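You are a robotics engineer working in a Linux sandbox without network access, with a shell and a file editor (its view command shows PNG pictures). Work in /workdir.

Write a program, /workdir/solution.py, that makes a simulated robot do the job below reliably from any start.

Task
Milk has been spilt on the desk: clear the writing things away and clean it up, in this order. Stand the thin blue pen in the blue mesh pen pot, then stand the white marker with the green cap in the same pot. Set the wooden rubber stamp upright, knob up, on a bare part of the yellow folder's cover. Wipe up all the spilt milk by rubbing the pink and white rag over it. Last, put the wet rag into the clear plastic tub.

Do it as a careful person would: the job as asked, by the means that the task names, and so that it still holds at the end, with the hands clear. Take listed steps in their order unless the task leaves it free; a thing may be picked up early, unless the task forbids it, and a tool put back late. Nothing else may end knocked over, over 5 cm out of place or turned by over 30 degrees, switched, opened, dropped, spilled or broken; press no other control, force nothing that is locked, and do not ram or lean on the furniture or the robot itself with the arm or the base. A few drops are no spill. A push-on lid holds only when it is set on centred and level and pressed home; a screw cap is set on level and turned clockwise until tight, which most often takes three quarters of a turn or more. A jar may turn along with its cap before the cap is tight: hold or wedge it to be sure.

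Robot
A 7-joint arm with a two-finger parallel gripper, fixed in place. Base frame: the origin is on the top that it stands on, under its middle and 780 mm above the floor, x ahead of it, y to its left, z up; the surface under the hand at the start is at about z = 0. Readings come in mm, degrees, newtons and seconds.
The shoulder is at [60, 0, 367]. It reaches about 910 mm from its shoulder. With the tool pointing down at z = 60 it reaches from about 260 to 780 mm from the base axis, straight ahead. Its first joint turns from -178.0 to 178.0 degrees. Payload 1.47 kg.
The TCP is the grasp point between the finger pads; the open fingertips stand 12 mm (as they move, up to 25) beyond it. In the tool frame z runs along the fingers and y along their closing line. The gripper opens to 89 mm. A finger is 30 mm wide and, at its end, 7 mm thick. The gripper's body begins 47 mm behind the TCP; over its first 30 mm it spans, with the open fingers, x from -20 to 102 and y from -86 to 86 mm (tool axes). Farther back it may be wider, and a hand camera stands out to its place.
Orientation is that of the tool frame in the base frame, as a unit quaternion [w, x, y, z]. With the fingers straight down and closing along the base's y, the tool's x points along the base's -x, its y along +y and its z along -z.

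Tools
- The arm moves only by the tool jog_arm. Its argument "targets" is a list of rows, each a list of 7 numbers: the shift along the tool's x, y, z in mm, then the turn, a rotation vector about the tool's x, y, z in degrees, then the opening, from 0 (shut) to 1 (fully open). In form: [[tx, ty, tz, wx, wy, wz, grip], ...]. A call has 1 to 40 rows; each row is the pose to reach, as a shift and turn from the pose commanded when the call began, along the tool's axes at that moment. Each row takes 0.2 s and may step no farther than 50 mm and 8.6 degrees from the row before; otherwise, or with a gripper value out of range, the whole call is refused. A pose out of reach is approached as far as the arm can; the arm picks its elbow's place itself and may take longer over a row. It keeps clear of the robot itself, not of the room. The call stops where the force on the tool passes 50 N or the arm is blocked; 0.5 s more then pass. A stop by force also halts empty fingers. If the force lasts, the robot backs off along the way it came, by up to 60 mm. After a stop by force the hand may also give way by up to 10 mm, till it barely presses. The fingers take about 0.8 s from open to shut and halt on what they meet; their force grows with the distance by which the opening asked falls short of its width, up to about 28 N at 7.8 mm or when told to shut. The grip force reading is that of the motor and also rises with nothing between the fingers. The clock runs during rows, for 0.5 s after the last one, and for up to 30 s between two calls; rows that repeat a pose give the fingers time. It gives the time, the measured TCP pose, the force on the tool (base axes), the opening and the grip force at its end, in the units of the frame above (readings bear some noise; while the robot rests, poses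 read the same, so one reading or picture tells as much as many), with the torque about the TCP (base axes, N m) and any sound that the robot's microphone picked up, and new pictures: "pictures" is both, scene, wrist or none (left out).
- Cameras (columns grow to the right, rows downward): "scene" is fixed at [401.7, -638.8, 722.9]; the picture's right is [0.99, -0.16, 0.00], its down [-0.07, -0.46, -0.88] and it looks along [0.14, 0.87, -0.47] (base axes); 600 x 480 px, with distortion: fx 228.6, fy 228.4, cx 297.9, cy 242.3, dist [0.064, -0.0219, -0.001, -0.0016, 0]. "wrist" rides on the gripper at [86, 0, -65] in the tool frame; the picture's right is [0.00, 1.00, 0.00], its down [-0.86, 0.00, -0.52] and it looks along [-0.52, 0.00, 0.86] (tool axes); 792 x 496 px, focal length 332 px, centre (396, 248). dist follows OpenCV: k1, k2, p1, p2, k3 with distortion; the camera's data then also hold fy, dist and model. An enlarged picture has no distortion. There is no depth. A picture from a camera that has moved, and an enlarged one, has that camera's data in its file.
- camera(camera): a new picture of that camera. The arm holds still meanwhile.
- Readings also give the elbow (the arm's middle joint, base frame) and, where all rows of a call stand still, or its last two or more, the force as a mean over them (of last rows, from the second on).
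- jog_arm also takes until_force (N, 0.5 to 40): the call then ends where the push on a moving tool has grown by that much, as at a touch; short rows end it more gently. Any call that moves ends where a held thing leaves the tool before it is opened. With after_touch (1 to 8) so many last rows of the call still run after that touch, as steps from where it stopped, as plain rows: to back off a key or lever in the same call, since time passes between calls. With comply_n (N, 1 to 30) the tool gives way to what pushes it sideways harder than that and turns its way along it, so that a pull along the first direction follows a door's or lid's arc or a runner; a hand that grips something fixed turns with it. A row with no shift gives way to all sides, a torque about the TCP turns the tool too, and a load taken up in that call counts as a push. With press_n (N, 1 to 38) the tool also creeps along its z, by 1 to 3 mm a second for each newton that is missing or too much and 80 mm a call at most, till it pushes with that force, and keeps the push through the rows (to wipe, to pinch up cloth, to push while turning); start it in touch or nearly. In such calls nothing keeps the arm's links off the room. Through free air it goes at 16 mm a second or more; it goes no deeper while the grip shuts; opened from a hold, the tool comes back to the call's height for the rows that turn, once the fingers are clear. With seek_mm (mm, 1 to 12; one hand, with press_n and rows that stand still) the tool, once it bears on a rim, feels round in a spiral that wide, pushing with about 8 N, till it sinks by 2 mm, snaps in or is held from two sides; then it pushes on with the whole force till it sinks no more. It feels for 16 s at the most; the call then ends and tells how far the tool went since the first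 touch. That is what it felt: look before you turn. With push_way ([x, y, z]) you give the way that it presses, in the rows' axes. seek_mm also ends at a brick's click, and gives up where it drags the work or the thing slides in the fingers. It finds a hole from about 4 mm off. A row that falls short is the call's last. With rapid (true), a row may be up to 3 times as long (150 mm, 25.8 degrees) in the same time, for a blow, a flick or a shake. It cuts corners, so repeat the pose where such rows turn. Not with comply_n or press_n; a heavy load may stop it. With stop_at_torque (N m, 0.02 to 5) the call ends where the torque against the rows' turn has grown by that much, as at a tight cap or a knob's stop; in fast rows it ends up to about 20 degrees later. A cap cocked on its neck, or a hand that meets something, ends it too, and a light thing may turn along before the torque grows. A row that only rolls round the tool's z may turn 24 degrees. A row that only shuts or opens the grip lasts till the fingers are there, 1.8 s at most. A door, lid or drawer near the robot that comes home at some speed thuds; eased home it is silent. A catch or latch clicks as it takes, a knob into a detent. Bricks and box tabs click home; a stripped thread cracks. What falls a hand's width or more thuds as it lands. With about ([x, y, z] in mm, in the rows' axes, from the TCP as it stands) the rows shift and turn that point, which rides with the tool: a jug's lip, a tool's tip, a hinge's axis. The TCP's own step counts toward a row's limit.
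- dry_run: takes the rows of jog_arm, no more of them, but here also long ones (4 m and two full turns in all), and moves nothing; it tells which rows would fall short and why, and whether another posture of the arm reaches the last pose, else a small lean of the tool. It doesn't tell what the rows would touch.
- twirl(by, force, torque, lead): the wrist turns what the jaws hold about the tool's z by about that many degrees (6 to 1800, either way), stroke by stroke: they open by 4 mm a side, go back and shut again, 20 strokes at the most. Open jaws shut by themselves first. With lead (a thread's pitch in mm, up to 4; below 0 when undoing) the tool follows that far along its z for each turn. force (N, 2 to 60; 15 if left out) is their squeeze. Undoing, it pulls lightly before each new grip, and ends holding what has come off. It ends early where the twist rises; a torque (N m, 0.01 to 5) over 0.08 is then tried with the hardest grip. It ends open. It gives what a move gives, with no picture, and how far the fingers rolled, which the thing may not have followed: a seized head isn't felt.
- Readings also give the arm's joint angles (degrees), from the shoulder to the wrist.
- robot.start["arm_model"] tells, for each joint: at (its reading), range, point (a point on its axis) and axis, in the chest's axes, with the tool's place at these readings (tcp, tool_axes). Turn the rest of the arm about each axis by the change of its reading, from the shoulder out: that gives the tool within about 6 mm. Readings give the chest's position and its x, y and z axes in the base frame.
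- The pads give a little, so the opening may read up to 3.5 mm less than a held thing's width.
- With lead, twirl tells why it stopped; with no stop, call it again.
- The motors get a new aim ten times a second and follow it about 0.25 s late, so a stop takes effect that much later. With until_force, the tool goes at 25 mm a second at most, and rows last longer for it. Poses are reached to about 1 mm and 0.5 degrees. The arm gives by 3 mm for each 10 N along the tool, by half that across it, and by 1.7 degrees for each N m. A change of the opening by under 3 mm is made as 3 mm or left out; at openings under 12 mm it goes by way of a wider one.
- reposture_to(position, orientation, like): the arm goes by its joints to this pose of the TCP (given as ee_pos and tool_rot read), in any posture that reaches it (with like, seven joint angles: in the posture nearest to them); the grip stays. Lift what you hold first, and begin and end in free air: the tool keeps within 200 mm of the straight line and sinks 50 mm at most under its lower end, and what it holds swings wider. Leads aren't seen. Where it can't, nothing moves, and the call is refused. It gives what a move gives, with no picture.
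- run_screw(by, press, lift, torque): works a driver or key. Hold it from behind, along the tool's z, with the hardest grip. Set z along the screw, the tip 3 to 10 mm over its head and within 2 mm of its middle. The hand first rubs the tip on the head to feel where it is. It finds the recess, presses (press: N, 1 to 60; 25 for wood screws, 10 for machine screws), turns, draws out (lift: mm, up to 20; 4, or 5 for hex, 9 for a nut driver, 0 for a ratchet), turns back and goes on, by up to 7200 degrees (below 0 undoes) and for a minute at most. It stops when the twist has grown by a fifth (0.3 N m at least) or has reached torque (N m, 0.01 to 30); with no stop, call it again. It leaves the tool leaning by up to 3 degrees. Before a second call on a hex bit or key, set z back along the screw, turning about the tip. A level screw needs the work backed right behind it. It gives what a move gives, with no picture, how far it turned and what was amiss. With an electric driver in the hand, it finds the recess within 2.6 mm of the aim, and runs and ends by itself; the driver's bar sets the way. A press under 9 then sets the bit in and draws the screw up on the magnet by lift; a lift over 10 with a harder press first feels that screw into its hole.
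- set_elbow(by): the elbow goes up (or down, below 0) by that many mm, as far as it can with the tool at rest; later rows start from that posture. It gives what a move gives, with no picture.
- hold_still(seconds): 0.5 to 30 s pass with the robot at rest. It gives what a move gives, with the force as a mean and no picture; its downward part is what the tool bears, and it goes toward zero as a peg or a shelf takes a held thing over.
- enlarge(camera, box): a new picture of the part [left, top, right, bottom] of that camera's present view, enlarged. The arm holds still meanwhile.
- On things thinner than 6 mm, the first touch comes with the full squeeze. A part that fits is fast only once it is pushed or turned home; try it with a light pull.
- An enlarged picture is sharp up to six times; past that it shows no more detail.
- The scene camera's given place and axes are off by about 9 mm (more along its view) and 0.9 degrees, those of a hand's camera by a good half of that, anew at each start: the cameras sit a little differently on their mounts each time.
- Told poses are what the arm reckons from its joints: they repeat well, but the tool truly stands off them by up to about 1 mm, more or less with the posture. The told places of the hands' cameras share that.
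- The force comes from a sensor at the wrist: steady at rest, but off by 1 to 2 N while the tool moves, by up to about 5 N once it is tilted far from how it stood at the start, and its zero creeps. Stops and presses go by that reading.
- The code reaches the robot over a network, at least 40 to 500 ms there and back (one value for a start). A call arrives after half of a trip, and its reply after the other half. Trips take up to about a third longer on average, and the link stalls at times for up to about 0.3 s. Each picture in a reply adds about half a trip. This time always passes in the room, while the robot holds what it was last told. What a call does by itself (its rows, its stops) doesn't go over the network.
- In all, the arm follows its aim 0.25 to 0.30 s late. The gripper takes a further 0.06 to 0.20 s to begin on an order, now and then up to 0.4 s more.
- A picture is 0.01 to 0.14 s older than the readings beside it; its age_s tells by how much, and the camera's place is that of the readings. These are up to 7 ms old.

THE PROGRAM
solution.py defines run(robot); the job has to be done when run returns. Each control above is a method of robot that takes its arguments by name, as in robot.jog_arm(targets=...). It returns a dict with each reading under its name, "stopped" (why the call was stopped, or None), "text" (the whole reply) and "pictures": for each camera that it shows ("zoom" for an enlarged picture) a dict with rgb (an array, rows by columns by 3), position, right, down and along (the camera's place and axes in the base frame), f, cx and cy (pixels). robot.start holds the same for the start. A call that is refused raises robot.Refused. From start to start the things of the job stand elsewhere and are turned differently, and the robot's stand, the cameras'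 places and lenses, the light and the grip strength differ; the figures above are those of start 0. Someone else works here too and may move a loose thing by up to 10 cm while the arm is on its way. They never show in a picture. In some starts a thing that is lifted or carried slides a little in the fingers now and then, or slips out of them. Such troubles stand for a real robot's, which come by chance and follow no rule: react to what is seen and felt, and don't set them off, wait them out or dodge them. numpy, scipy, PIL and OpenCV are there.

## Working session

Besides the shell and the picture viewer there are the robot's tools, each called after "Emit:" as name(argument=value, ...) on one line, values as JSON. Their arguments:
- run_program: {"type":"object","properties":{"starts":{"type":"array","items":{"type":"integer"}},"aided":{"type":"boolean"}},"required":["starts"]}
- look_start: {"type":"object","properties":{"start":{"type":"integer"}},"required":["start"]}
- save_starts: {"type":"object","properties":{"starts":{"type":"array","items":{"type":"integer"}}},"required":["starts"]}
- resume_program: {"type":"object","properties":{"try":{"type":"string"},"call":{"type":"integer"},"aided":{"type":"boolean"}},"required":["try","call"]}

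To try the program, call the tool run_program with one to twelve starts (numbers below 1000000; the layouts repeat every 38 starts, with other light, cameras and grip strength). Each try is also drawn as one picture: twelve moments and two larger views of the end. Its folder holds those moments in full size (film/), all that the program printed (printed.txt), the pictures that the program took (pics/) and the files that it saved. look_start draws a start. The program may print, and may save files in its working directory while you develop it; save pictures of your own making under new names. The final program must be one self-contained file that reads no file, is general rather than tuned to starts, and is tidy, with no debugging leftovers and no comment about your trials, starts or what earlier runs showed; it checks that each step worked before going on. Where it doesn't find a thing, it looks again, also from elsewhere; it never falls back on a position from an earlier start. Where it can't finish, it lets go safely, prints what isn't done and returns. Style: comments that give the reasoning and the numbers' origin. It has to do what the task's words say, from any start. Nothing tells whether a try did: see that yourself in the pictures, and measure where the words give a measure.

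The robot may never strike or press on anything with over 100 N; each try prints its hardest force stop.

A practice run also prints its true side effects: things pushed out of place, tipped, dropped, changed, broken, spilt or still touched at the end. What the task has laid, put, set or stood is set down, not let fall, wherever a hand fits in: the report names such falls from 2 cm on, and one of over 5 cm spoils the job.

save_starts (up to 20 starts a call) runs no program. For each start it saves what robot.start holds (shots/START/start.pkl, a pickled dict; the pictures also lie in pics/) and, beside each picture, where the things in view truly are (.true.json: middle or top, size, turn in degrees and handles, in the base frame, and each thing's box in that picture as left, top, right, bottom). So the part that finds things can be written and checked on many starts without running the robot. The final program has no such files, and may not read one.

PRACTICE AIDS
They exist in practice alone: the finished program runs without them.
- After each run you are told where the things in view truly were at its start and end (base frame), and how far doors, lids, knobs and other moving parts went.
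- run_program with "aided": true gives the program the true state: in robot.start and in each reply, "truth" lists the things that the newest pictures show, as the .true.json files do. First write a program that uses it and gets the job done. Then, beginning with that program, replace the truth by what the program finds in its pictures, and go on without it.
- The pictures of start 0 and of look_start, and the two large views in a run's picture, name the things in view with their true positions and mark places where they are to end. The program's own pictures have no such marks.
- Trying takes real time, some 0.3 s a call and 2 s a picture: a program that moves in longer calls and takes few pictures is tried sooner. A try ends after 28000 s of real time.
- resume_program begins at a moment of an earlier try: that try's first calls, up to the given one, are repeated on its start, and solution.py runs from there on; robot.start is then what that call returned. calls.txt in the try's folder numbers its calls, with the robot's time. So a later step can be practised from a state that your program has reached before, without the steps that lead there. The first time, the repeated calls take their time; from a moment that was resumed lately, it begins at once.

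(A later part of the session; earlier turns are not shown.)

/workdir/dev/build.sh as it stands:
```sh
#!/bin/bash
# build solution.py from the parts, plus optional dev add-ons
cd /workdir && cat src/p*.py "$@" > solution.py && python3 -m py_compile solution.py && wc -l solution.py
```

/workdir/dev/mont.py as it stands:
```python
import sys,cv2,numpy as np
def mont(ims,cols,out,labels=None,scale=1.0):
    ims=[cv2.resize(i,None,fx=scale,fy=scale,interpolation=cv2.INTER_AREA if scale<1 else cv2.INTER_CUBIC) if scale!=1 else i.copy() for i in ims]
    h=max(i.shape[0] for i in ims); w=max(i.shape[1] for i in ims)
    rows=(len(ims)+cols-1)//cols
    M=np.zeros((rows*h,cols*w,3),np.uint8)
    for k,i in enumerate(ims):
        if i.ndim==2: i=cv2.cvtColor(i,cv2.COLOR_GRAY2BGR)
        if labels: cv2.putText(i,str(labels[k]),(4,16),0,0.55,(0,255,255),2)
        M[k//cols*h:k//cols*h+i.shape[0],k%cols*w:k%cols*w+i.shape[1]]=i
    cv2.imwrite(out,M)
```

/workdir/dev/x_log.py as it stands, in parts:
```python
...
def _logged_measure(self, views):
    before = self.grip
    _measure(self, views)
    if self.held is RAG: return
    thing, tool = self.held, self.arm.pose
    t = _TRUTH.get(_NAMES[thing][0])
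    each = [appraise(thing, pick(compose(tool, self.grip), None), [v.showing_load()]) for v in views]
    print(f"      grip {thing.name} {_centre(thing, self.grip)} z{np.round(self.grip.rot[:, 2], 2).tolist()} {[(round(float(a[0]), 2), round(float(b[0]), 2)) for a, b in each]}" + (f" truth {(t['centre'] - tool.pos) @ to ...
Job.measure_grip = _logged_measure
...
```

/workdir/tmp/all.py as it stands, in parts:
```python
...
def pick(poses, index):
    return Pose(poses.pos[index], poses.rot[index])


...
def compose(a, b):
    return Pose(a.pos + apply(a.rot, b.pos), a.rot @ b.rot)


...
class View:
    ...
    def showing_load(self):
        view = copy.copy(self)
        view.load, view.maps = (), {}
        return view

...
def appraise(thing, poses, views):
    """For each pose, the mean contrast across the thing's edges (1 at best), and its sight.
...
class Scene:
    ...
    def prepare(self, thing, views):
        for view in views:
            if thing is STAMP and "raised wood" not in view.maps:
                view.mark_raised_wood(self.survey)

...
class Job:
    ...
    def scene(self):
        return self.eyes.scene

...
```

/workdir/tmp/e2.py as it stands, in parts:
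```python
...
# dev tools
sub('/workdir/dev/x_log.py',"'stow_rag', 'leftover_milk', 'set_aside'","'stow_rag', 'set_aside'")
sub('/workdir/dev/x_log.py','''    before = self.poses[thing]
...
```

Emit:
run_program(starts=[88,96,99,111,94,76], aided=true)

```text
start 88: the program ran to its end; ended at 209 s after 123 calls; force stops 0; side effects: stamp is still touched; picture: runs/016_start88/film.png
truly, at the start (base frame, mm): pen middle [843.0, -79.0, 5.0], turned 14.0 degrees; pen pot middle [679.0, 15.0, 49.0], turned -65.0 degrees; marker pen middle [656.0, 133.0, 9.0], turned -150.0 degrees; rubber stamp middle [376.0, 13.0, 39.0], turned 99.0 degrees; yellow folder middle [603.0, 370.0, 25.0], turned 6.0 degrees; pink rag middle [867.0, 219.0, 8.0], its own corners [[801.0, 137.0, 1.0], [923.0, 185.0, 1.0], [942.0, 296.0, 5.0], [790.0, 297.0, 1.0]], 46% lying open; clear tub middle [500.0, 70.0, 30.0], turned 0.0 degrees; computer case middle [325.0, 544.0, 145.0], turned -5.0 degrees; small bubble wrap scrap middle [255.0, 315.0, 18.0], its own corners [[240.0, 261.0, 10.0], [308.0, 296.0, 29.0], [269.0, 368.0, 7.0], [202.0, 331.0, 3.0]], 95% lying open; near lead connector middle [282.0, 304.0, 9.0], turned -84.0 degrees; near lead plug middle [317.0, 259.0, 20.0], turned 125.0 degrees; far video lead plug middle [217.0, 365.0, 7.0], turned 68.0 degrees; near power lead middle [296.0, 236.0, 6.0]; crumpled plastic bag middle [312.0, 246.0, 4.0], its own corners [[209.0, 159.0, 7.0], [398.0, 169.0, 0.0], [416.0, 330.0, 1.0], [216.0, 328.0, 0.0]], 80% lying open; large bubble wrap middle [111.0, 333.0, 25.0], its own corners [[-3.0, 180.0, 62.0], [177.0, 154.0, 40.0], [246.0, 481.0, 50.0], [28.0, 514.0, 58.0]], 86% lying open; near video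 lead plug middle [369.0, 337.0, 8.0], turned -98.0 degrees
truly, at the end (base frame, mm): pen middle [660.0, 29.0, 71.0], turned -13.0 degrees; pen pot middle [679.0, 15.0, 49.0], turned -65.0 degrees; marker pen middle [678.0, -6.0, 72.0], turned 72.0 degrees; rubber stamp middle [375.0, 13.0, 94.0], turned 99.0 degrees; yellow folder middle [603.0, 370.0, 25.0], turned 6.0 degrees; pink rag middle [867.0, 219.0, 8.0], its own corners [[801.0, 137.0, 1.0], [923.0, 185.0, 1.0], [942.0, 296.0, 5.0], [790.0, 297.0, 1.0]], 46% lying open; clear tub middle [500.0, 70.0, 30.0], turned 0.0 degrees; near power lead middle [296.0, 236.0, 6.0]; crumpled plastic bag middle [312.0, 246.0, 4.0], its own corners [[209.0, 159.0, 7.0], [398.0, 169.0, 0.0], [416.0, 330.0, 1.0], [216.0, 328.0, 0.0]], 80% lying open; near lead plug middle [317.0, 259.0, 20.0], turned 125.0 degrees; near lead connector middle [282.0, 304.0, 9.0], turned -84.0 degrees; small bubble wrap scrap middle [255.0, 315.0, 18.0], its own corners [[240.0, 261.0, 10.0], [308.0, 296.0, 29.0], [269.0, 368.0, 7.0], [202.0, 331.0, 3.0]], 95% lying open; video lead middle [496.0, 307.0, 4.0]; near video lead plug middle [369.0, 337.0, 8.0], turned -98.0 degrees; far lead connector middle [401.0, 349.0, 9.0], turned -92.0 degrees; top paper sheet middle [535.0, 339.0, 26.0], its own corners [[449.0, 224.0, 14.0], [644.0, 244.0, 16.0], [622.0, 454.0, 37.0], [427.0, 433.0, 35.0]], 100% lying open
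truly, parts that move: computer power button slides from 0 (shut) to 2 (open) mm: -0 at the start, -0 to -0 on the way, -0 at the end; lower blue folder cover turns from 0 (shut) to 178 (open) degrees: -0 at the start, -0 to -0 on the way, -0 at the end; upper blue folder cover turns from 0 (shut) to 178 (open) degrees: -0 at the start, -0 to -0 on the way, -0 at the end; yellow folder cover turns from 0 (shut) to 178 (open) degrees: -0 at the start, -0 to -0 on the way, -0 at the end
Traceback (most recent call last):
  File "solution.py", line 2348, in run
    _run(_Spy(robot))
    ~~~~^^^^^^^^^^^^^
  File "solution.py", line 2213
_load()]) for v in views]
            ~~~~~~~~^^^^^^^^^^^^^^^^^^^^^^^^^^^^^^^^^^^^^^^^^^^^^^^^^^^^^^^^^^^^^^^^^
  File "solution.py", line 1024, in appraise
    values, seen = contrast(view, part, *pixels)
                   ~~~~~~~~^^^^^^^^^^^^^^^^^^^^^
  File "solution.py", line 1004, in contrast
    colour, seen = lookup(view.colour(part.colour), inside), lookup(view.clear, inside)
                          ~~~~~~~~~~~^^^^^^^^^^^^^
  File "solution.py", line 749, in colour
    share = COLOURS[name](red - self.cast[0], yellow - self.cast[1],
            ~~~~~~~^^^^^^
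KeyError: 'raised wood'

start 96: the program ran to its end; ended at 266 s after 147 calls; force stops 0; side effects: stamp is still touched; picture: runs/016_start96/film.png
truly, at the start (base frame, mm): pen middle [821.0, -83.0, 5.0], turned 67.0 degrees; pen pot middle [623.0, 21.0, 49.0], turned -15.0 degrees; marker pen middle [605.0, 95.0, 9.0], turned 0.0 degrees; rubber stamp middle [353.0, -74.0, 39.0], turned 24.0 degrees; yellow folder middle [553.0, 370.0, 25.0], turned 6.0 degrees; pink rag middle [817.0, 219.0, 8.0], its own corners [[751.0, 137.0, 1.0], [873.0, 185.0, 1.0], [892.0, 296.0, 5.0], [740.0, 297.0, 1.0]], 46% lying open; clear tub middle [450.0, 70.0, 30.0], turned 0.0 degrees; near lead plug middle [267.0, 259.0, 20.0], turned 125.0 degrees; near power lead middle [246.0, 236.0, 6.0]; crumpled plastic bag middle [262.0, 246.0, 4.0], its own corners [[159.0, 159.0, 7.0], [348.0, 169.0, 0.0], [366.0, 330.0, 1.0], [166.0, 328.0, 0.0]], 80% lying open; near lead connector middle [232.0, 304.0, 9.0], turned -84.0 degrees; near video lead plug middle [319.0, 337.0, 8.0], turned -98.0 degrees; small bubble wrap scrap middle [205.0, 315.0, 18.0], its own corners [[190.0, 261.0, 10.0], [258.0, 296.0, 29.0], [219.0, 368.0, 7.0], [152.0, 331.0, 3.0]], 95% lying open; video lead middle [446.0, 307.0, 4.0]; top paper sheet middle [485.0, 339.0, 26.0], its own corners [[399.0, 224.0, 14.0], [594.0, 244.0, 16.0], [572.0, 454.0, 37.0], [377.0, 433.0, 35.0]], 100% lying open; middle paper sheet middle [485.0, 340.0, 26.0], its own corners [[402.0, 222.0, 14.0], [596.0, 248.0, 17.0], [567.0, 458.0, 37.0], [373.0, 431.0, 35.0]], 100% lying open
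truly, at the end (base frame, mm): pen middle [629.0, 15.0, 62.0], turned -179.0 degrees; pen pot middle [623.0, 21.0, 49.0], turned -14.0 degrees; marker pen middle [617.0, 41.0, 72.0], turned 97.0 degrees; rubber stamp middle [352.0, -72.0, 94.0], turned 24.0 degrees; yellow folder middle [553.0, 370.0, 25.0], turned 6.0 degrees; pink rag middle [817.0, 219.0, 8.0], its own corners [[751.0, 137.0, 1.0], [873.0, 185.0, 1.0], [892.0, 296.0, 5.0], [740.0, 297.0, 1.0]], 46% lying open; clear tub middle [450.0, 70.0, 30.0], turned 0.0 degrees; near power lead middle [246.0, 236.0, 6.0]; crumpled plastic bag middle [262.0, 246.0, 4.0], its own corners [[159.0, 159.0, 7.0], [348.0, 169.0, 0.0], [366.0, 330.0, 1.0], [166.0, 328.0, 0.0]], 80% lying open; near lead plug middle [267.0, 259.0, 20.0], turned 125.0 degrees; video lead middle [446.0, 307.0, 4.0]; near lead connector middle [232.0, 304.0, 9.0], turned -84.0 degrees; near video lead plug middle [319.0, 337.0, 8.0], turned -98.0 degrees; small bubble wrap scrap middle [205.0, 315.0, 18.0], its own corners [[190.0, 261.0, 10.0], [258.0, 296.0, 29.0], [219.0, 368.0, 7.0], [152.0, 331.0, 3.0]], 95% lying open; bottom paper sheet middle [487.0, 338.0, 25.0], its own corners [[396.0, 226.0, 14.0], [592.0, 239.0, 15.0], [578.0, 450.0, 36.0], [382.0, 436.0, 35.0]], 100% lying open; top paper sheet middle [485.0, 339.0, 26.0], its own corners [[399.0, 224.0, 14.0], [594.0, 244.0, 16.0], [572.0, 454.0, 37.0], [377.0, 433.0, 35.0]], 100% lying open
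truly, parts that move: computer power button slides from 0 (shut) to 2 (open) mm: -0 at the start, -0 to -0 on the way, -0 at the end; lower blue folder cover turns from 0 (shut) to 178 (open) degrees: -0 at the start, -0 to -0 on the way, -0 at the end; upper blue folder cover turns from 0 (shut) to 178 (open) degrees: -0 at the start, -0 to -0 on the way, -0 at the end; yellow folder cover turns from 0 (shut) to 178 (open) degrees: -0 at the start, -0 to -0 on the way, -0 at the end
Trying again: the pen isn't in the fingers
Traceback (most recent call last):
  File "solution.py", line 2348, in run
    _run(_Spy(robot))
    ~~~~^^^^^^^^^^^^^
  File "solution.py", line 2213
_load()]) for v in views]
            ~~~~~~~~^^^^^^^^^^^^^^^^^^^^^^^^^^^^^^^^^^^^^^^^^^^^^^^^^^^^^^^^^^^^^^^^^
  File "solution.py", line 1024, in appraise
    values, seen = contrast(view, part, *pixels)
                   ~~~~~~~~^^^^^^^^^^^^^^^^^^^^^
  File "solution.py", line 1004, in contrast
    colour, seen = lookup(view.colour(part.colour), inside), lookup(view.clear, inside)
                          ~~~~~~~~~~~^^^^^^^^^^^^^
  File "solution.py", line 749, in colour
    share = COLOURS[name](red - self.cast[0], yellow - self.cast[1],
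            ~~~~~~~^^^^^^
KeyError: 'raised wood'

start 99: the program ran to its end; ended at 192 s after 116 calls; force stops 0; side effects: stamp is still touched; picture: runs/016_start99/film.png
truly, at the start (base frame, mm): pen middle [805.0, -41.0, 5.0], turned 162.0 degrees; pen pot middle [641.0, -38.0, 49.0], turned -173.0 degrees; marker pen middle [588.0, 103.0, 9.0], turned -77.0 degrees; rubber stamp middle [174.0, 9.0, 39.0], turned 106.0 degrees; yellow folder middle [553.0, 370.0, 25.0], turned 6.0 degrees; pink rag middle [817.0, 219.0, 8.0], its own corners [[751.0, 137.0, 1.0], [873.0, 185.0, 1.0], [892.0, 296.0, 5.0], [740.0, 297.0, 1.0]], 46% lying open; clear tub middle [339.0, -19.0, 30.0], turned -14.0 degrees; computer case middle [275.0, 544.0, 145.0], turned -5.0 degrees; top paper sheet middle [485.0, 339.0, 26.0], its own corners [[399.0, 224.0, 14.0], [594.0, 244.0, 16.0], [572.0, 454.0, 37.0], [377.0, 433.0, 35.0]], 100% lying open; middle paper sheet middle [485.0, 340.0, 26.0], its own corners [[402.0, 222.0, 14.0], [596.0, 248.0, 17.0], [567.0, 458.0, 37.0], [373.0, 431.0, 35.0]], 100% lying open; bottom paper sheet middle [487.0, 338.0, 25.0], its own corners [[396.0, 226.0, 14.0], [592.0, 239.0, 15.0], [578.0, 450.0, 36.0], [382.0, 436.0, 35.0]], 100% lying open; far lead connector middle [351.0, 349.0, 9.0], turned -92.0 degrees; near video lead plug middle [319.0, 337.0, 8.0], turned -98.0 degrees; video lead middle [446.0, 307.0, 4.0]; far lead plug middle [325.0, 429.0, 20.0], turned 150.0 degrees; yellow folder cover middle [553.0, 371.0, 27.0], turned to -0.0 degrees (shut 0.0, open 178.0)
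truly, at the end (base frame, mm): pen middle [639.0, -64.0, 74.0], turned -97.0 degrees; pen pot middle [641.0, -38.0, 49.0], turned -173.0 degrees; marker pen middle [649.0, -44.0, 68.0], turned 128.0 degrees; rubber stamp middle [174.0, 9.0, 94.0], turned 106.0 degrees; yellow folder middle [553.0, 370.0, 25.0], turned 6.0 degrees; pink rag middle [817.0, 219.0, 8.0], its own corners [[751.0, 137.0, 1.0], [873.0, 185.0, 1.0], [892.0, 296.0, 5.0], [740.0, 297.0, 1.0]], 46% lying open; clear tub middle [339.0, -19.0, 30.0], turned -14.0 degrees; near power lead middle [246.0, 236.0, 6.0]; crumpled plastic bag middle [262.0, 246.0, 4.0], its own corners [[159.0, 159.0, 7.0], [348.0, 169.0, 0.0], [366.0, 330.0, 1.0], [166.0, 328.0, 0.0]], 80% lying open; near lead plug middle [267.0, 259.0, 20.0], turned 125.0 degrees; small bubble wrap scrap middle [205.0, 315.0, 18.0], its own corners [[190.0, 261.0, 10.0], [258.0, 296.0, 29.0], [219.0, 368.0, 7.0], [152.0, 331.0, 3.0]], 95% lying open; large bubble wrap middle [61.0, 333.0, 25.0], its own corners [[-53.0, 180.0, 62.0], [127.0, 154.0, 40.0], [196.0, 481.0, 50.0], [-22.0, 514.0, 58.0]], 86% lying open; near video lead plug middle [319.0, 337.0, 8.0], turned -98.0 degrees; far video lead plug middle [167.0, 365.0, 7.0], turned 68.0 degrees; far lead connector middle [351.0, 349.0, 9.0], turned -92.0 degrees; video lead middle [446.0, 307.0, 4.0]
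truly, parts that move: yellow folder cover turns from 0 (shut) to 178 (open) degrees: -0 at the start, -0 to -0 on the way, -0 at the end; right monitor screen turns from 0 (shut) to 16 (open) degrees: -0 at the start, -0 to -0 on the way, -0 at the end; computer power button slides from 0 (shut) to 2 (open) mm: -0 at the start, -0 to -0 on the way, -0 at the end; lower blue folder cover turns from 0 (shut) to 178 (open) degrees: -0 at the start, -0 to -0 on the way, -0 at the end; upper blue folder cover turns from 0 (shut) to 178 (open) degrees: -0 at the start, -0 to -0 on the way, -0 at the end; down key slides from 0 (shut) to 3 (open) mm: -0 at the start, -0 to -0 on the way, -0 at the end; left key slides from 0 (shut) to 3 (open) mm: -0 at the start, -0 to -0 on the way, -0 at the end; right key slides from 0 (shut) to 3 (open) mm: -0 at the start, -0 to -0 on the way, -0 at the end
Traceback (most recent call last):
  File "solution.py", line 2348, in run
    _run(_Spy(robot))
    ~~~~^^^^^^^^^^^^^
  File "solution.py", line 2213
_load()]) for v in views]
            ~~~~~~~~^^^^^^^^^^^^^^^^^^^^^^^^^^^^^^^^^^^^^^^^^^^^^^^^^^^^^^^^^^^^^^^^^
  File "solution.py", line 1024, in appraise
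    values, seen = contrast(view, part, *pixels)
                   ~~~~~~~~^^^^^^^^^^^^^^^^^^^^^
  File "solution.py", line 1004, in contrast
    colour, seen = lookup(view.colour(part.colour), inside), lookup(view.clear, inside)
                          ~~~~~~~~~~~^^^^^^^^^^^^^
  File "solution.py", line 749, in colour
    share = COLOURS[name](red - self.cast[0], yellow - self.cast[1],
            ~~~~~~~^^^^^^
KeyError: 'raised wood'

start 111: the program ran to its end; ended at 255 s after 155 calls; force stops 0; side effects: stamp is still touched; picture: runs/016_start111/film.png
truly, at the start (base frame, mm): pen middle [697.0, -78.0, 5.0], turned 130.0 degrees; pen pot middle [416.0, -83.0, 49.0], turned 53.0 degrees; marker pen middle [574.0, 94.0, 9.0], turned -44.0 degrees; rubber stamp middle [157.0, -10.0, 39.0], turned 82.0 degrees; yellow folder middle [553.0, 370.0, 25.0], turned 6.0 degrees; pink rag middle [817.0, 219.0, 8.0], its own corners [[751.0, 137.0, 1.0], [873.0, 185.0, 1.0], [892.0, 296.0, 5.0], [740.0, 297.0, 1.0]], 46% lying open; clear tub middle [450.0, 70.0, 30.0], turned 0.0 degrees
truly, at the end (base frame, mm): pen middle [416.0, -98.0, 71.0], turned 67.0 degrees; pen pot middle [424.0, -81.0, 49.0], turned 59.0 degrees; marker pen middle [412.0, -84.0, 71.0], turned -89.0 degrees; rubber stamp middle [157.0, -10.0, 41.0], turned 82.0 degrees; yellow folder middle [553.0, 370.0, 25.0], turned 6.0 degrees; pink rag middle [817.0, 219.0, 8.0], its own corners [[751.0, 137.0, 1.0], [873.0, 185.0, 1.0], [892.0, 296.0, 5.0], [740.0, 297.0, 1.0]], 46% lying open; clear tub middle [450.0, 70.0, 30.0], turned 0.0 degrees; near power lead middle [246.0, 236.0, 6.0]; crumpled plastic bag middle [262.0, 246.0, 4.0], its own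 corners [[159.0, 159.0, 7.0], [348.0, 169.0, 0.0], [366.0, 330.0, 1.0], [166.0, 328.0, 0.0]], 80% lying open; near lead plug middle [267.0, 259.0, 20.0], turned 125.0 degrees; near lead connector middle [232.0, 304.0, 9.0], turned -84.0 degrees; small bubble wrap scrap middle [205.0, 315.0, 18.0], its own corners [[190.0, 261.0, 10.0], [258.0, 296.0, 29.0], [219.0, 368.0, 7.0], [152.0, 331.0, 3.0]], 95% lying open; usb stick middle [-87.0, 205.0, 4.0], turned -160.0 degrees; large bubble wrap middle [61.0, 333.0, 25.0], its own corners [[-53.0, 180.0, 62.0], [127.0, 154.0, 40.0], [196.0, 481.0, 50.0], [-22.0, 514.0, 58.0]], 86% lying open; far video lead plug middle [167.0, 365.0, 7.0], turned 68.0 degrees; near video lead plug middle [319.0, 337.0, 8.0], turned -98.0 degrees
truly, parts that move: computer power button slides from 0 (shut) to 2 (open) mm: -0 at the start, -0 to -0 on the way, -0 at the end; lower blue folder cover turns from 0 (shut) to 178 (open) degrees: -0 at the start, -0 to -0 on the way, -0 at the end; upper blue folder cover turns from 0 (shut) to 178 (open) degrees: -0 at the start, -0 to -0 on the way, -0 at the end; yellow folder cover turns from 0 (shut) to 178 (open) degrees: -0 at the start, -0 to -0 on the way, -0 at the end
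Trying again: the pen doesn't touch down where it should
Traceback (most recent call last):
  File "solution.py", line 2348, in run
    _run(_Spy(robot))
    ~~~~^^^^^^^^^^^^^
  File "solution.py", line 2213
_load()]) for v in views]
            ~~~~~~~~^^^^^^^^^^^^^^^^^^^^^^^^^^^^^^^^^^^^^^^^^^^^^^^^^^^^^^^^^^^^^^^^^
  File "solution.py", line 1024, in appraise
    values, seen = contrast(view, part, *pixels)
                   ~~~~~~~~^^^^^^^^^^^^^^^^^^^^^
  File "solution.py", line 1004, in contrast
    colour, seen = lookup(view.colour(part.colour), inside), lookup(view.clear, inside)
                          ~~~~~~~~~~~^^^^^^^^^^^^^
  File "solution.py", line 749, in colour
    share = COLOURS[name](red - self.cast[0], yellow - self.cast[1],
            ~~~~~~~^^^^^^
KeyError: 'raised wood'

start 94: the program ran to its end; ended at 256 s after 138 calls; force stops 0; side effects: stamp is still touched; picture: runs/016_start94/film.png
truly, at the start (base frame, mm): pen middle [684.0, -102.0, 5.0], turned 159.0 degrees; pen pot middle [488.0, -84.0, 49.0], turned -126.0 degrees; marker pen middle [593.0, 86.0, 9.0], turned 95.0 degrees; rubber stamp middle [197.0, -19.0, 39.0], turned 115.0 degrees; yellow folder middle [603.0, 370.0, 25.0], turned 6.0 degrees; pink rag middle [867.0, 219.0, 8.0], its own corners [[801.0, 137.0, 1.0], [923.0, 185.0, 1.0], [942.0, 296.0, 5.0], [790.0, 297.0, 1.0]], 46% lying open; clear tub middle [500.0, 70.0, 30.0], turned 0.0 degrees; top paper sheet middle [535.0, 339.0, 26.0], its own corners [[449.0, 224.0, 14.0], [644.0, 244.0, 16.0], [622.0, 454.0, 37.0], [427.0, 433.0, 35.0]], 100% lying open; middle paper sheet middle [535.0, 340.0, 26.0], its own corners [[452.0, 222.0, 14.0], [646.0, 248.0, 17.0], [617.0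, 458.0, 37.0], [423.0, 431.0, 35.0]], 100% lying open; bottom paper sheet middle [537.0, 338.0, 25.0], its own corners [[446.0, 226.0, 14.0], [642.0, 239.0, 15.0], [628.0, 450.0, 36.0], [432.0, 436.0, 35.0]], 100% lying open; video lead middle [496.0, 307.0, 4.0]; upper blue folder cover middle [605.0, 339.0, 21.0], turned to -0.0 degrees (shut 0.0, open 178.0); near video lead plug middle [369.0, 337.0, 8.0], turned -98.0 degrees; far lead connector middle [401.0, 349.0, 9.0], turned -92.0 degrees; near lead plug middle [317.0, 259.0, 20.0], turned 125.0 degrees; upper blue folder middle [606.0, 338.0, 19.0], turned 4.0 degrees
truly, at the end (base frame, mm): pen middle [470.0, -101.0, 74.0], turned 43.0 degrees; pen pot middle [488.0, -84.0, 49.0], turned -126.0 degrees; marker pen middle [495.0, -81.0, 72.0], turned -113.0 degrees; rubber stamp middle [196.0, -19.0, 94.0], turned 115.0 degrees; yellow folder middle [603.0, 370.0, 25.0], turned 6.0 degrees; pink rag middle [867.0, 219.0, 8.0], its own corners [[801.0, 137.0, 1.0], [923.0, 185.0, 1.0], [942.0, 296.0, 5.0], [790.0, 297.0, 1.0]], 46% lying open; clear tub middle [500.0, 70.0, 30.0], turned 0.0 degrees; near power lead middle [296.0, 236.0, 6.0]; crumpled plastic bag middle [312.0, 246.0, 4.0], its own corners [[209.0, 159.0, 7.0], [398.0, 169.0, 0.0], [416.0, 330.0, 1.0], [216.0, 328.0, 0.0]], 80% lying open; usb stick middle [-37.0, 205.0, 4.0], turned -160.0 degrees; small bubble wrap scrap middle [255.0, 315.0, 18.0], its own corners [[240.0, 261.0, 10.0], [308.0, 296.0, 29.0], [269.0, 368.0, 7.0], [202.0, 331.0, 3.0]], 95% lying open; large bubble wrap middle [111.0, 333.0, 25.0], its own corners [[-3.0, 180.0, 62.0], [177.0, 154.0, 40.0], [246.0, 481.0, 50.0], [28.0, 514.0, 58.0]], 86% lying open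; far video lead plug middle [217.0, 365.0, 7.0], turned 68.0 degrees; near video lead plug middle [369.0, 337.0, 8.0], turned -98.0 degrees; socket one switch middle [-25.0, 332.0, 37.0], turned to -11.0 degrees (shut -11.0, open 11.0)
truly, parts that move: upper blue folder cover turns from 0 (shut) to 178 (open) degrees: -0 at the start, -0 to -0 on the way, -0 at the end; computer power button slides from 0 (shut) to 2 (open) mm: -0 at the start, -0 to -0 on the way, -0 at the end; lower blue folder cover turns from 0 (shut) to 178 (open) degrees: -0 at the start, -0 to -0 on the way, -0 at the end; yellow folder cover turns from 0 (shut) to 178 (open) degrees: -0 at the start, -0 to -0 on the way, -0 at the end; socket one switch turns from -11 (shut) to 11 (open) degrees: -11 at the start, -11 to -11 on the way, -11 at the end
Trying again: the pen isn't seen where it belongs
Traceback (most recent call last):
  File "solution.py", line 2348, in run
    _run(_Spy(robot))
    ~~~~^^^^^^^^^^^^^
  File "solution.py", line 2213
_load()]) for v in views]
            ~~~~~~~~^^^^^^^^^^^^^^^^^^^^^^^^^^^^^^^^^^^^^^^^^^^^^^^^^^^^^^^^^^^^^^^^^
  File "solution.py", line 1024, in appraise
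    values, seen = contrast(view, part, *pixels)
                   ~~~~~~~~^^^^^^^^^^^^^^^^^^^^^
  File "solution.py", line 1004, in contrast
    colour, seen = lookup(view.colour(part.colour), inside), lookup(view.clear, inside)
                          ~~~~~~~~~~~^^^^^^^^^^^^^
  File "solution.py", line 749, in colour
    share = COLOURS[name](red - self.cast[0], yellow - self.cast[1],
            ~~~~~~~^^^^^^
KeyError: 'raised wood'

start 76: the program ran to its end; ended at 221 s after 138 calls; force stops 0; side effects: stamp is still touched; picture: runs/016_start76/film.png
truly, at the start (base frame, mm): pen middle [765.0, -99.0, 5.0], turned -153.0 degrees; pen pot middle [550.0, -91.0, 49.0], turned -139.0 degrees; marker pen middle [677.0, 70.0, 9.0], turned 126.0 degrees; rubber stamp middle [406.0, -73.0, 39.0], turned -75.0 degrees; yellow folder middle [603.0, 370.0, 25.0], turned 6.0 degrees; pink rag middle [867.0, 219.0, 8.0], its own corners [[801.0, 137.0, 1.0], [923.0, 185.0, 1.0], [942.0, 296.0, 5.0], [790.0, 297.0, 1.0]], 46% lying open; clear tub middle [505.0, 77.0, 30.0], turned -17.0 degrees; near power lead middle [296.0, 236.0, 6.0]; near lead plug middle [317.0, 259.0, 20.0], turned 125.0 degrees; crumpled plastic bag middle [312.0, 246.0, 4.0], its own corners [[209.0, 159.0, 7.0], [398.0, 169.0, 0.0], [416.0, 330.0, 1.0], [216.0, 328.0, 0.0]], 80% lying open
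truly, at the end (base frame, mm): pen middle [553.0, -117.0, 74.0], turned -69.0 degrees; pen pot middle [550.0, -91.0, 49.0], turned -139.0 degrees; marker pen middle [550.0, -82.0, 72.0], turned 23.0 degrees; rubber stamp middle [405.0, -73.0, 94.0], turned -75.0 degrees; yellow folder middle [603.0, 370.0, 25.0], turned 6.0 degrees; pink rag middle [867.0, 219.0, 8.0], its own corners [[801.0, 137.0, 1.0], [923.0, 185.0, 1.0], [942.0, 296.0, 5.0], [790.0, 297.0, 1.0]], 46% lying open; clear tub middle [505.0, 77.0, 30.0], turned -17.0 degrees; near power lead middle [296.0, 236.0, 6.0]; crumpled plastic bag middle [312.0, 246.0, 4.0], its own corners [[209.0, 159.0, 7.0], [398.0, 169.0, 0.0], [416.0, 330.0, 1.0], [216.0, 328.0, 0.0]], 80% lying open; near lead plug middle [317.0, 259.0, 20.0], turned 125.0 degrees; video lead middle [496.0, 307.0, 4.0]; near lead connector middle [282.0, 304.0, 9.0], turned -84.0 degrees; near video lead plug middle [369.0, 337.0, 8.0], turned -98.0 degrees; small bubble wrap scrap middle [255.0, 315.0, 18.0], its own corners [[240.0, 261.0, 10.0], [308.0, 296.0, 29.0], [269.0, 368.0, 7.0], [202.0, 331.0, 3.0]], 95% lying open
truly, parts that move: computer power button slides from 0 (shut) to 2 (open) mm: -0 at the start, -0 to -0 on the way, -0 at the end; lower blue folder cover turns from 0 (shut) to 178 (open) degrees: -0 at the start, -0 to -0 on the way, -0 at the end; upper blue folder cover turns from 0 (shut) to 178 (open) degrees: -0 at the start, -0 to -0 on the way, -0 at the end; yellow folder cover turns from 0 (shut) to 178 (open) degrees: -0 at the start, -0 to -0 on the way, -0 at the end
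Trying again: the marker is no longer where it was
Traceback (most recent call last):
  File "solution.py", line 2348, in run
    _run(_Spy(robot))
    ~~~~^^^^^^^^^^^^^
  File "solution.py", line 2213
_load()]) for v in views]
            ~~~~~~~~^^^^^^^^^^^^^^^^^^^^^^^^^^^^^^^^^^^^^^^^^^^^^^^^^^^^^^^^^^^^^^^^^
  File "solution.py", line 1024, in appraise
    values, seen = contrast(view, part, *pixels)
                   ~~~~~~~~^^^^^^^^^^^^^^^^^^^^^
  File "solution.py", line 1004, in contrast
    colour, seen = lookup(view.colour(part.colour), inside), lookup(view.clear, inside)
                          ~~~~~~~~~~~^^^^^^^^^^^^^
  File "solution.py", line 749, in colour
    share = COLOURS[name](red - self.cast[0], yellow - self.cast[1],
            ~~~~~~~^^^^^^
KeyError: 'raised wood'
```

```bash
cd /workdir && python3 - <<'EOF'
s=open('dev/x_log.py').read()
s=s.replace("""    each = [appraise(thing, pick(compose(tool, self.grip), None), [v.showing_load()]) for v in views]
""","""    views = [v.showing_load() for v in views]
    self.scene.prepare(thing, views)
    each = [appraise(thing, pick(compose(tool, self.grip), None), [v]) for v in views]
""")
open('dev/x_log.py','w').write(s)
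EOF
dev/build.sh dev/x_log.py; awk '/== take pen/{f=1} f' runs/016_start111/log.txt | grep -v "review\|camera\|enlarge" | head -75 | cut -c1-200
```

```text
2356 solution.py
== take pen 
== choose_grip pen 
      cost 1.6 opening 31.6 tilt 10 joints [-12.  71.   0.  45.   6.  73.  36.]
   20 t42 jog_arm 1  [361.9  86.9 333.9] F[ 0.1 -0.4  0.3] w31.3  
   21 t44 repostu   [ 727.6 -119.6   82.3] F[ 0.4  0.4 -0.5] w31.3  
      fit pot 2v 0.26 at [411.9 -85.5  49. ] z[0.0, 0.0, 1.0] err [-4.1 -2.5 -0. ] 0.0s
      fit tub 2v 0.32 at [307.9 -24.   30. ] z[0.0, 0.0, 1.0] err [-142.1  -94.     0. ] 0.1s
      fit marker 2v 0.75 at [570.7  99.6   9. ] z[-0.71, 0.7, 0.0] err [-3.3  5.6  0. ] 0.1s
      fit stamp 2v 0.05 at [163.2 -10.9  39. ] z[0.0, 0.0, 1.0] err [ 6.2 -0.9  0. ] 0.1s
   24 t46 jog_arm 1  [ 728.1 -119.8   82.4] F[ 0.5  0.3 -0.1] w31.3  
   25 t48 hold_st  {'seconds': 0.5} [ 728.  -119.6   82.4] F[ 0.6  0.5 -0.1] w31.3  
   26 t50 jog_arm 11 {'until_force': 5} [ 728.1 -118.9   30.7] F[ 0.5  0.6 -0.1] w31.3  
   27 t53 jog_arm 7 {'until_force': 3.5} [ 728.6 -119.    27.5] F[-0.1  0.2  0.7] w31.3 stopped in row 7: the force on the tool changed by as much as was asked; the commanded pos 
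   28 t54 hold_st  {'seconds': 0.5} [ 728.7 -119.    27.5] F[0.1 0.1 0.2] w31.3  
   29 t55 jog_arm 1  [ 727.9 -118.7   27.4] F[0.8 0.7 0.8] w12.4  
      TRUTH pen [695.0, -80.0, 5.0] -> [695.0, -80.0, 60.0]
   30 t57 jog_arm 4  [ 727.9 -119.1   81.9] F[ 0.6  0.4 -0.5] w12.4  
      fit pot 2v 0.25 at [411.8 -84.8  49. ] z[0.0, 0.0, 1.0] err [-4.2 -1.8  0. ] 0.0s
      fit tub 2v 0.34 at [321.6   6.2  30. ] z[0.0, 0.0, 1.0] err [-128.4  -63.8    0. ] 0.1s
      fit marker 2v 0.50 at [573.6  94.5   9. ] z[-0.73, 0.69, 0.0] err [-0.4  0.5  0. ] 0.2s
      fit stamp 2v 0.05 at [163.9 -12.8  39. ] z[0.0, 0.0, 1.0] err [ 6.9 -2.8  0. ] 0.2s
      grip pen [-46.6   0.   28.5] z[-0.99, -0.0, 0.15] [(0.18, 0.51), (0.67, 0.77)] truth [-46.5   0.3  30.5] REGRIP from [-45.3   0.   31. ]
== put  pot
      TRUTH pen [695.0, -80.0, 60.0] -> [729.0, -87.0, 149.0]
   33 t62 repostu   [ 758.6 -125.6  176. ] F[-0.1  0.5  0. ] w12.4  
      TRUTH pen [729.0, -87.0, 149.0] -> [417.0, -77.0, 201.0]
   34 t66 repostu   [421.8 -67.  255.5] F[-0.9 -2.8  0.8] w12.4  
      TRUTH pen [417.0, -77.0, 201.0] -> [406.0, -99.0, 190.0]
   35 t67 repostu   [414.2 -81.7 242.6] F[-1.  -2.6  0.6] w12.4  
   36 dry_run 
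      fit tub 2v 0.54 at [454.4 123.6  30. ] z[0.0, 0.0, 1.0] err [ 4.4 53.6  0. ] 0.1s
      fit marker 2v 0.82 at [574.5  95.5   9. ] z[-0.71, 0.7, 0.0] err [0.5 1.5 0. ] 0.1s
      fit stamp 2v 0.60 at [157.4 -10.8  39. ] z[0.0, 0.0, 1.0] err [ 0.4 -0.8  0. ] 0.2s
      grip pen [-78.9   0.   14.6] z[-1.0, 0.0, 0.03] [(0.01, 0.12), (0.85, 0.95)] truth [-46.8   0.2  30.7] REGRIP from [-46.6   0.   28.5]
   39 dry_run 
      TRUTH pen [406.0, -99.0, 190.0] -> [404.0, -116.0, 221.0]
   40 t74 jog_arm 6  [423.1 -97.3 270. ] F[ 0.2 -3.2  0.1] w12.4  
      grip pen [-78.9   0.   14.6] z[-1.0, 0.0, 0.03] [(0.01, 0.12), (-0.09, 0.96)] truth [-46.4   0.3  31. ]
   43 t77 jog_arm 1  [422.9 -98.2 271.2] F[ 0.1 -3.1  0.2] w12.4  
      TRUTH pen [403.0, -116.0, 222.0] -> [404.0, -116.0, 169.0]
   44 t80 jog_arm 22 {'until_force': 5} [423.6 -98.1 218. ] F[ 0.6 -2.9  1.4] w12.4 stopped in row 13: the force on the tool changed by as much as was asked; the commanded po 
Trying again: the pen doesn't touch down where it should
== recover 
   45 t81 jog_arm 1  [423.4 -98.8 220. ] F[ 0.3 -3.1 -0.1] w12.4  
== survey pen
      TRUTH pen [404.0, -117.0, 171.0] -> [491.0, 135.0, 386.0]
      TRUTH pen pot [416.0, -83.0, 49.0] -> [424.0, -81.0, 49.0]
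   46 t85 repostu   [499.6 120.8 450. ] F[-0.5  0.7 -0.1] w10.1  
      TRUTH pen [491.0, 135.0, 386.0] -> [506.0, 175.0, 396.0]
   47 t87 repostu   [502.  169.9 461.9] F[-0.8  0.7  1.1] w10.1  
      TRUTH pen [505.0, 175.0, 396.0] -> [651.0, 136.0, 264.0]
   49 t89 repostu   [641.2 134.9 329.4] F[-1.8  0.3  1.2] w10.1  
      TRUTH pen [651.0, 136.0, 264.0] -> [605.0, -121.0, 232.0]
   51 t94 repostu   [ 604.8 -137.7  296.6] F[ 1.3  0.9 -0.4] w10.1  
      TRUTH pen [606.0, -121.0, 232.0] -> [467.0, 88.0, 246.0]
   53 t99 repostu   [472.7  96.6 312. ] F[-1.3  0.1  0.8] w10.1  
      TRUTH pen [467.0, 88.0, 246.0] -> [382.0, -62.0, 272.0]
   55 t101 repostu   [407.  -73.8 332.1] F[ 0.3  0.4 -0.2] w10.1  
      TRUTH pen [382.0, -62.0, 272.0] -> [331.0, 75.0, 276.0]
   57 t103 repostu   [362.1  86.9 333.6] F[ 0.1 -0.4  0.2] w10.1  
      fit pot 6v 0.70 at [422.9 -81.   49. ] z[0.0, 0.0, 1.0] err [-1.1 -0.   0. ] 0.2s
      fit tub 6v 0.61 at [449.1  70.1  30. ] z[0.0, 0.0, 1.0] err [-0.9  0.1  0. ] 0.3s
      fit marker 6v 0.86 at [573.5  94.2   9. ] z[-0.72, 0.7, 0.0] err [-0.5  0.2  0. ] 0.3s
      fit stamp 6v 0.38 at [158.2 -10.2  39. ] z[0.0, 0.0, 1.0] err [ 1.2 -0.2  0. ] 1.8s
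      TRUTH pen [331.0, 75.0, 276.0] -> [229.0, 13.0, 150.0]
   59 t110 repostu   [249.   -0.3 212. ] F[ 0.8 -0.8 -0.9] w10.1  
      TRUTH pen [229.0, 13.0, 150.0] -> [182.0, -81.0, 150.0]
   61 t113 repostu   [ 168.2 -101.2  211.9] F[ 1.4  0.7 -1.2] w10.1  
      TRUTH pen [182.0, -81.0, 150.0] -> [180.0, 60.0, 151.0]
   63 t116 repostu   [212.8  77.  206. ] F[ 0.6 -1.4  0.1] w10.1  
      fit stamp 3v 0.69 at [157.  -10.3  39. ] z[0.0, 0.0, 1.0] err [ 0.  -0.3  0. ] 0.9s
      milk [751.3  48.4   0. ] 12075 rag [811.6 218.2   0. ] 18894
== put  pot
   65 dry_run 
      TRUTH pen [180.0, 60.0, 151.0] -> [394.0, -140.0, 237.0]
```

```bash
cd /workdir && awk '/ 35 t67/{f=1} / 44 t80/{f=0} f' runs/016_start111/log.txt | cut -c1-200; cat dev/lv.py; python3 dev/lv.py 2 1 016_start111 37 38 41 42
```

```text
   35 t67 repostu   [414.2 -81.7 242.6] F[-1.  -2.6  0.6] w12.4  
   36 dry_run 
   37 camera 
   38 enlarge 
      review pot old 0.83 sight 0.98 [(0.0, 0.0), (0.83, 0.98)]  
      fit tub 2v 0.54 at [454.4 123.6  30. ] z[0.0, 0.0, 1.0] err [ 4.4 53.6  0. ] 0.1s
      review tub old 0.21 sight 0.83 [(0.0, 0.0), (0.21, 0.83)]  CHANGED 54
      fit marker 2v 0.82 at [574.5  95.5   9. ] z[-0.71, 0.7, 0.0] err [0.5 1.5 0. ] 0.1s
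      review marker old 0.62 sight 0.55 [(0.0, 0.0), (0.63, 0.55)]  CHANGED 6
      fit stamp 2v 0.60 at [157.4 -10.8  39. ] z[0.0, 0.0, 1.0] err [ 0.4 -0.8  0. ] 0.2s
      review stamp old 0.50 sight 0.74 []  
      grip pen [-78.9   0.   14.6] z[-1.0, 0.0, 0.03] [(0.01, 0.12), (0.85, 0.95)] truth [-46.8   0.2  30.7] REGRIP from [-46.6   0.   28.5]
   39 dry_run 
      TRUTH pen [406.0, -99.0, 190.0] -> [404.0, -116.0, 221.0]
   40 t74 jog_arm 6  [423.1 -97.3 270. ] F[ 0.2 -3.2  0.1] w12.4  
   41 camera 
   42 enlarge 
      review pot old 0.80 sight 0.98 [(0.0, 0.0), (0.8, 0.98)]  
      review tub old 0.61 sight 0.78 [(0.0, 0.0), (0.62, 0.78)]  
      review marker old 0.81 sight 0.54 [(0.0, 0.0), (0.84, 0.54)]  
      review stamp old 0.73 sight 1.00 []  
      grip pen [-78.9   0.   14.6] z[-1.0, 0.0, 0.03] [(0.01, 0.12), (-0.09, 0.96)] truth [-46.4   0.3  31. ]
   43 t77 jog_arm 1  [422.9 -98.2 271.2] F[ 0.1 -3.1  0.2] w12.4  
      TRUTH pen [403.0, -116.0, 222.0] -> [404.0, -116.0, 169.0]
import sys,glob,pickle,cv2; sys.path.insert(0,'/workdir/dev')
from mont import mont
cols,sc=int(sys.argv[1]),float(sys.argv[2]); ims=[];names=[]
for a in sys.argv[3:]:
    if 'start' in a:
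        L=[e for e in pickle.load(open(sorted(glob.glob(f'/workdir/runs/{a}'))[-1]+'/log.pkl','rb')) if not isinstance(e[2],str)]; run=a; continue
    p=next(iter(L[int(a)][2]['pictures'].values()))
    ims.append(cv2.resize(cv2.imdecode(p['rgb'],1)[...,::-1],None,fx=sc,fy=sc,interpolation=cv2.INTER_AREA)); names.append(f'{run} {a}')
mont(ims,cols,'/workdir/tmp/a.png',names)
```

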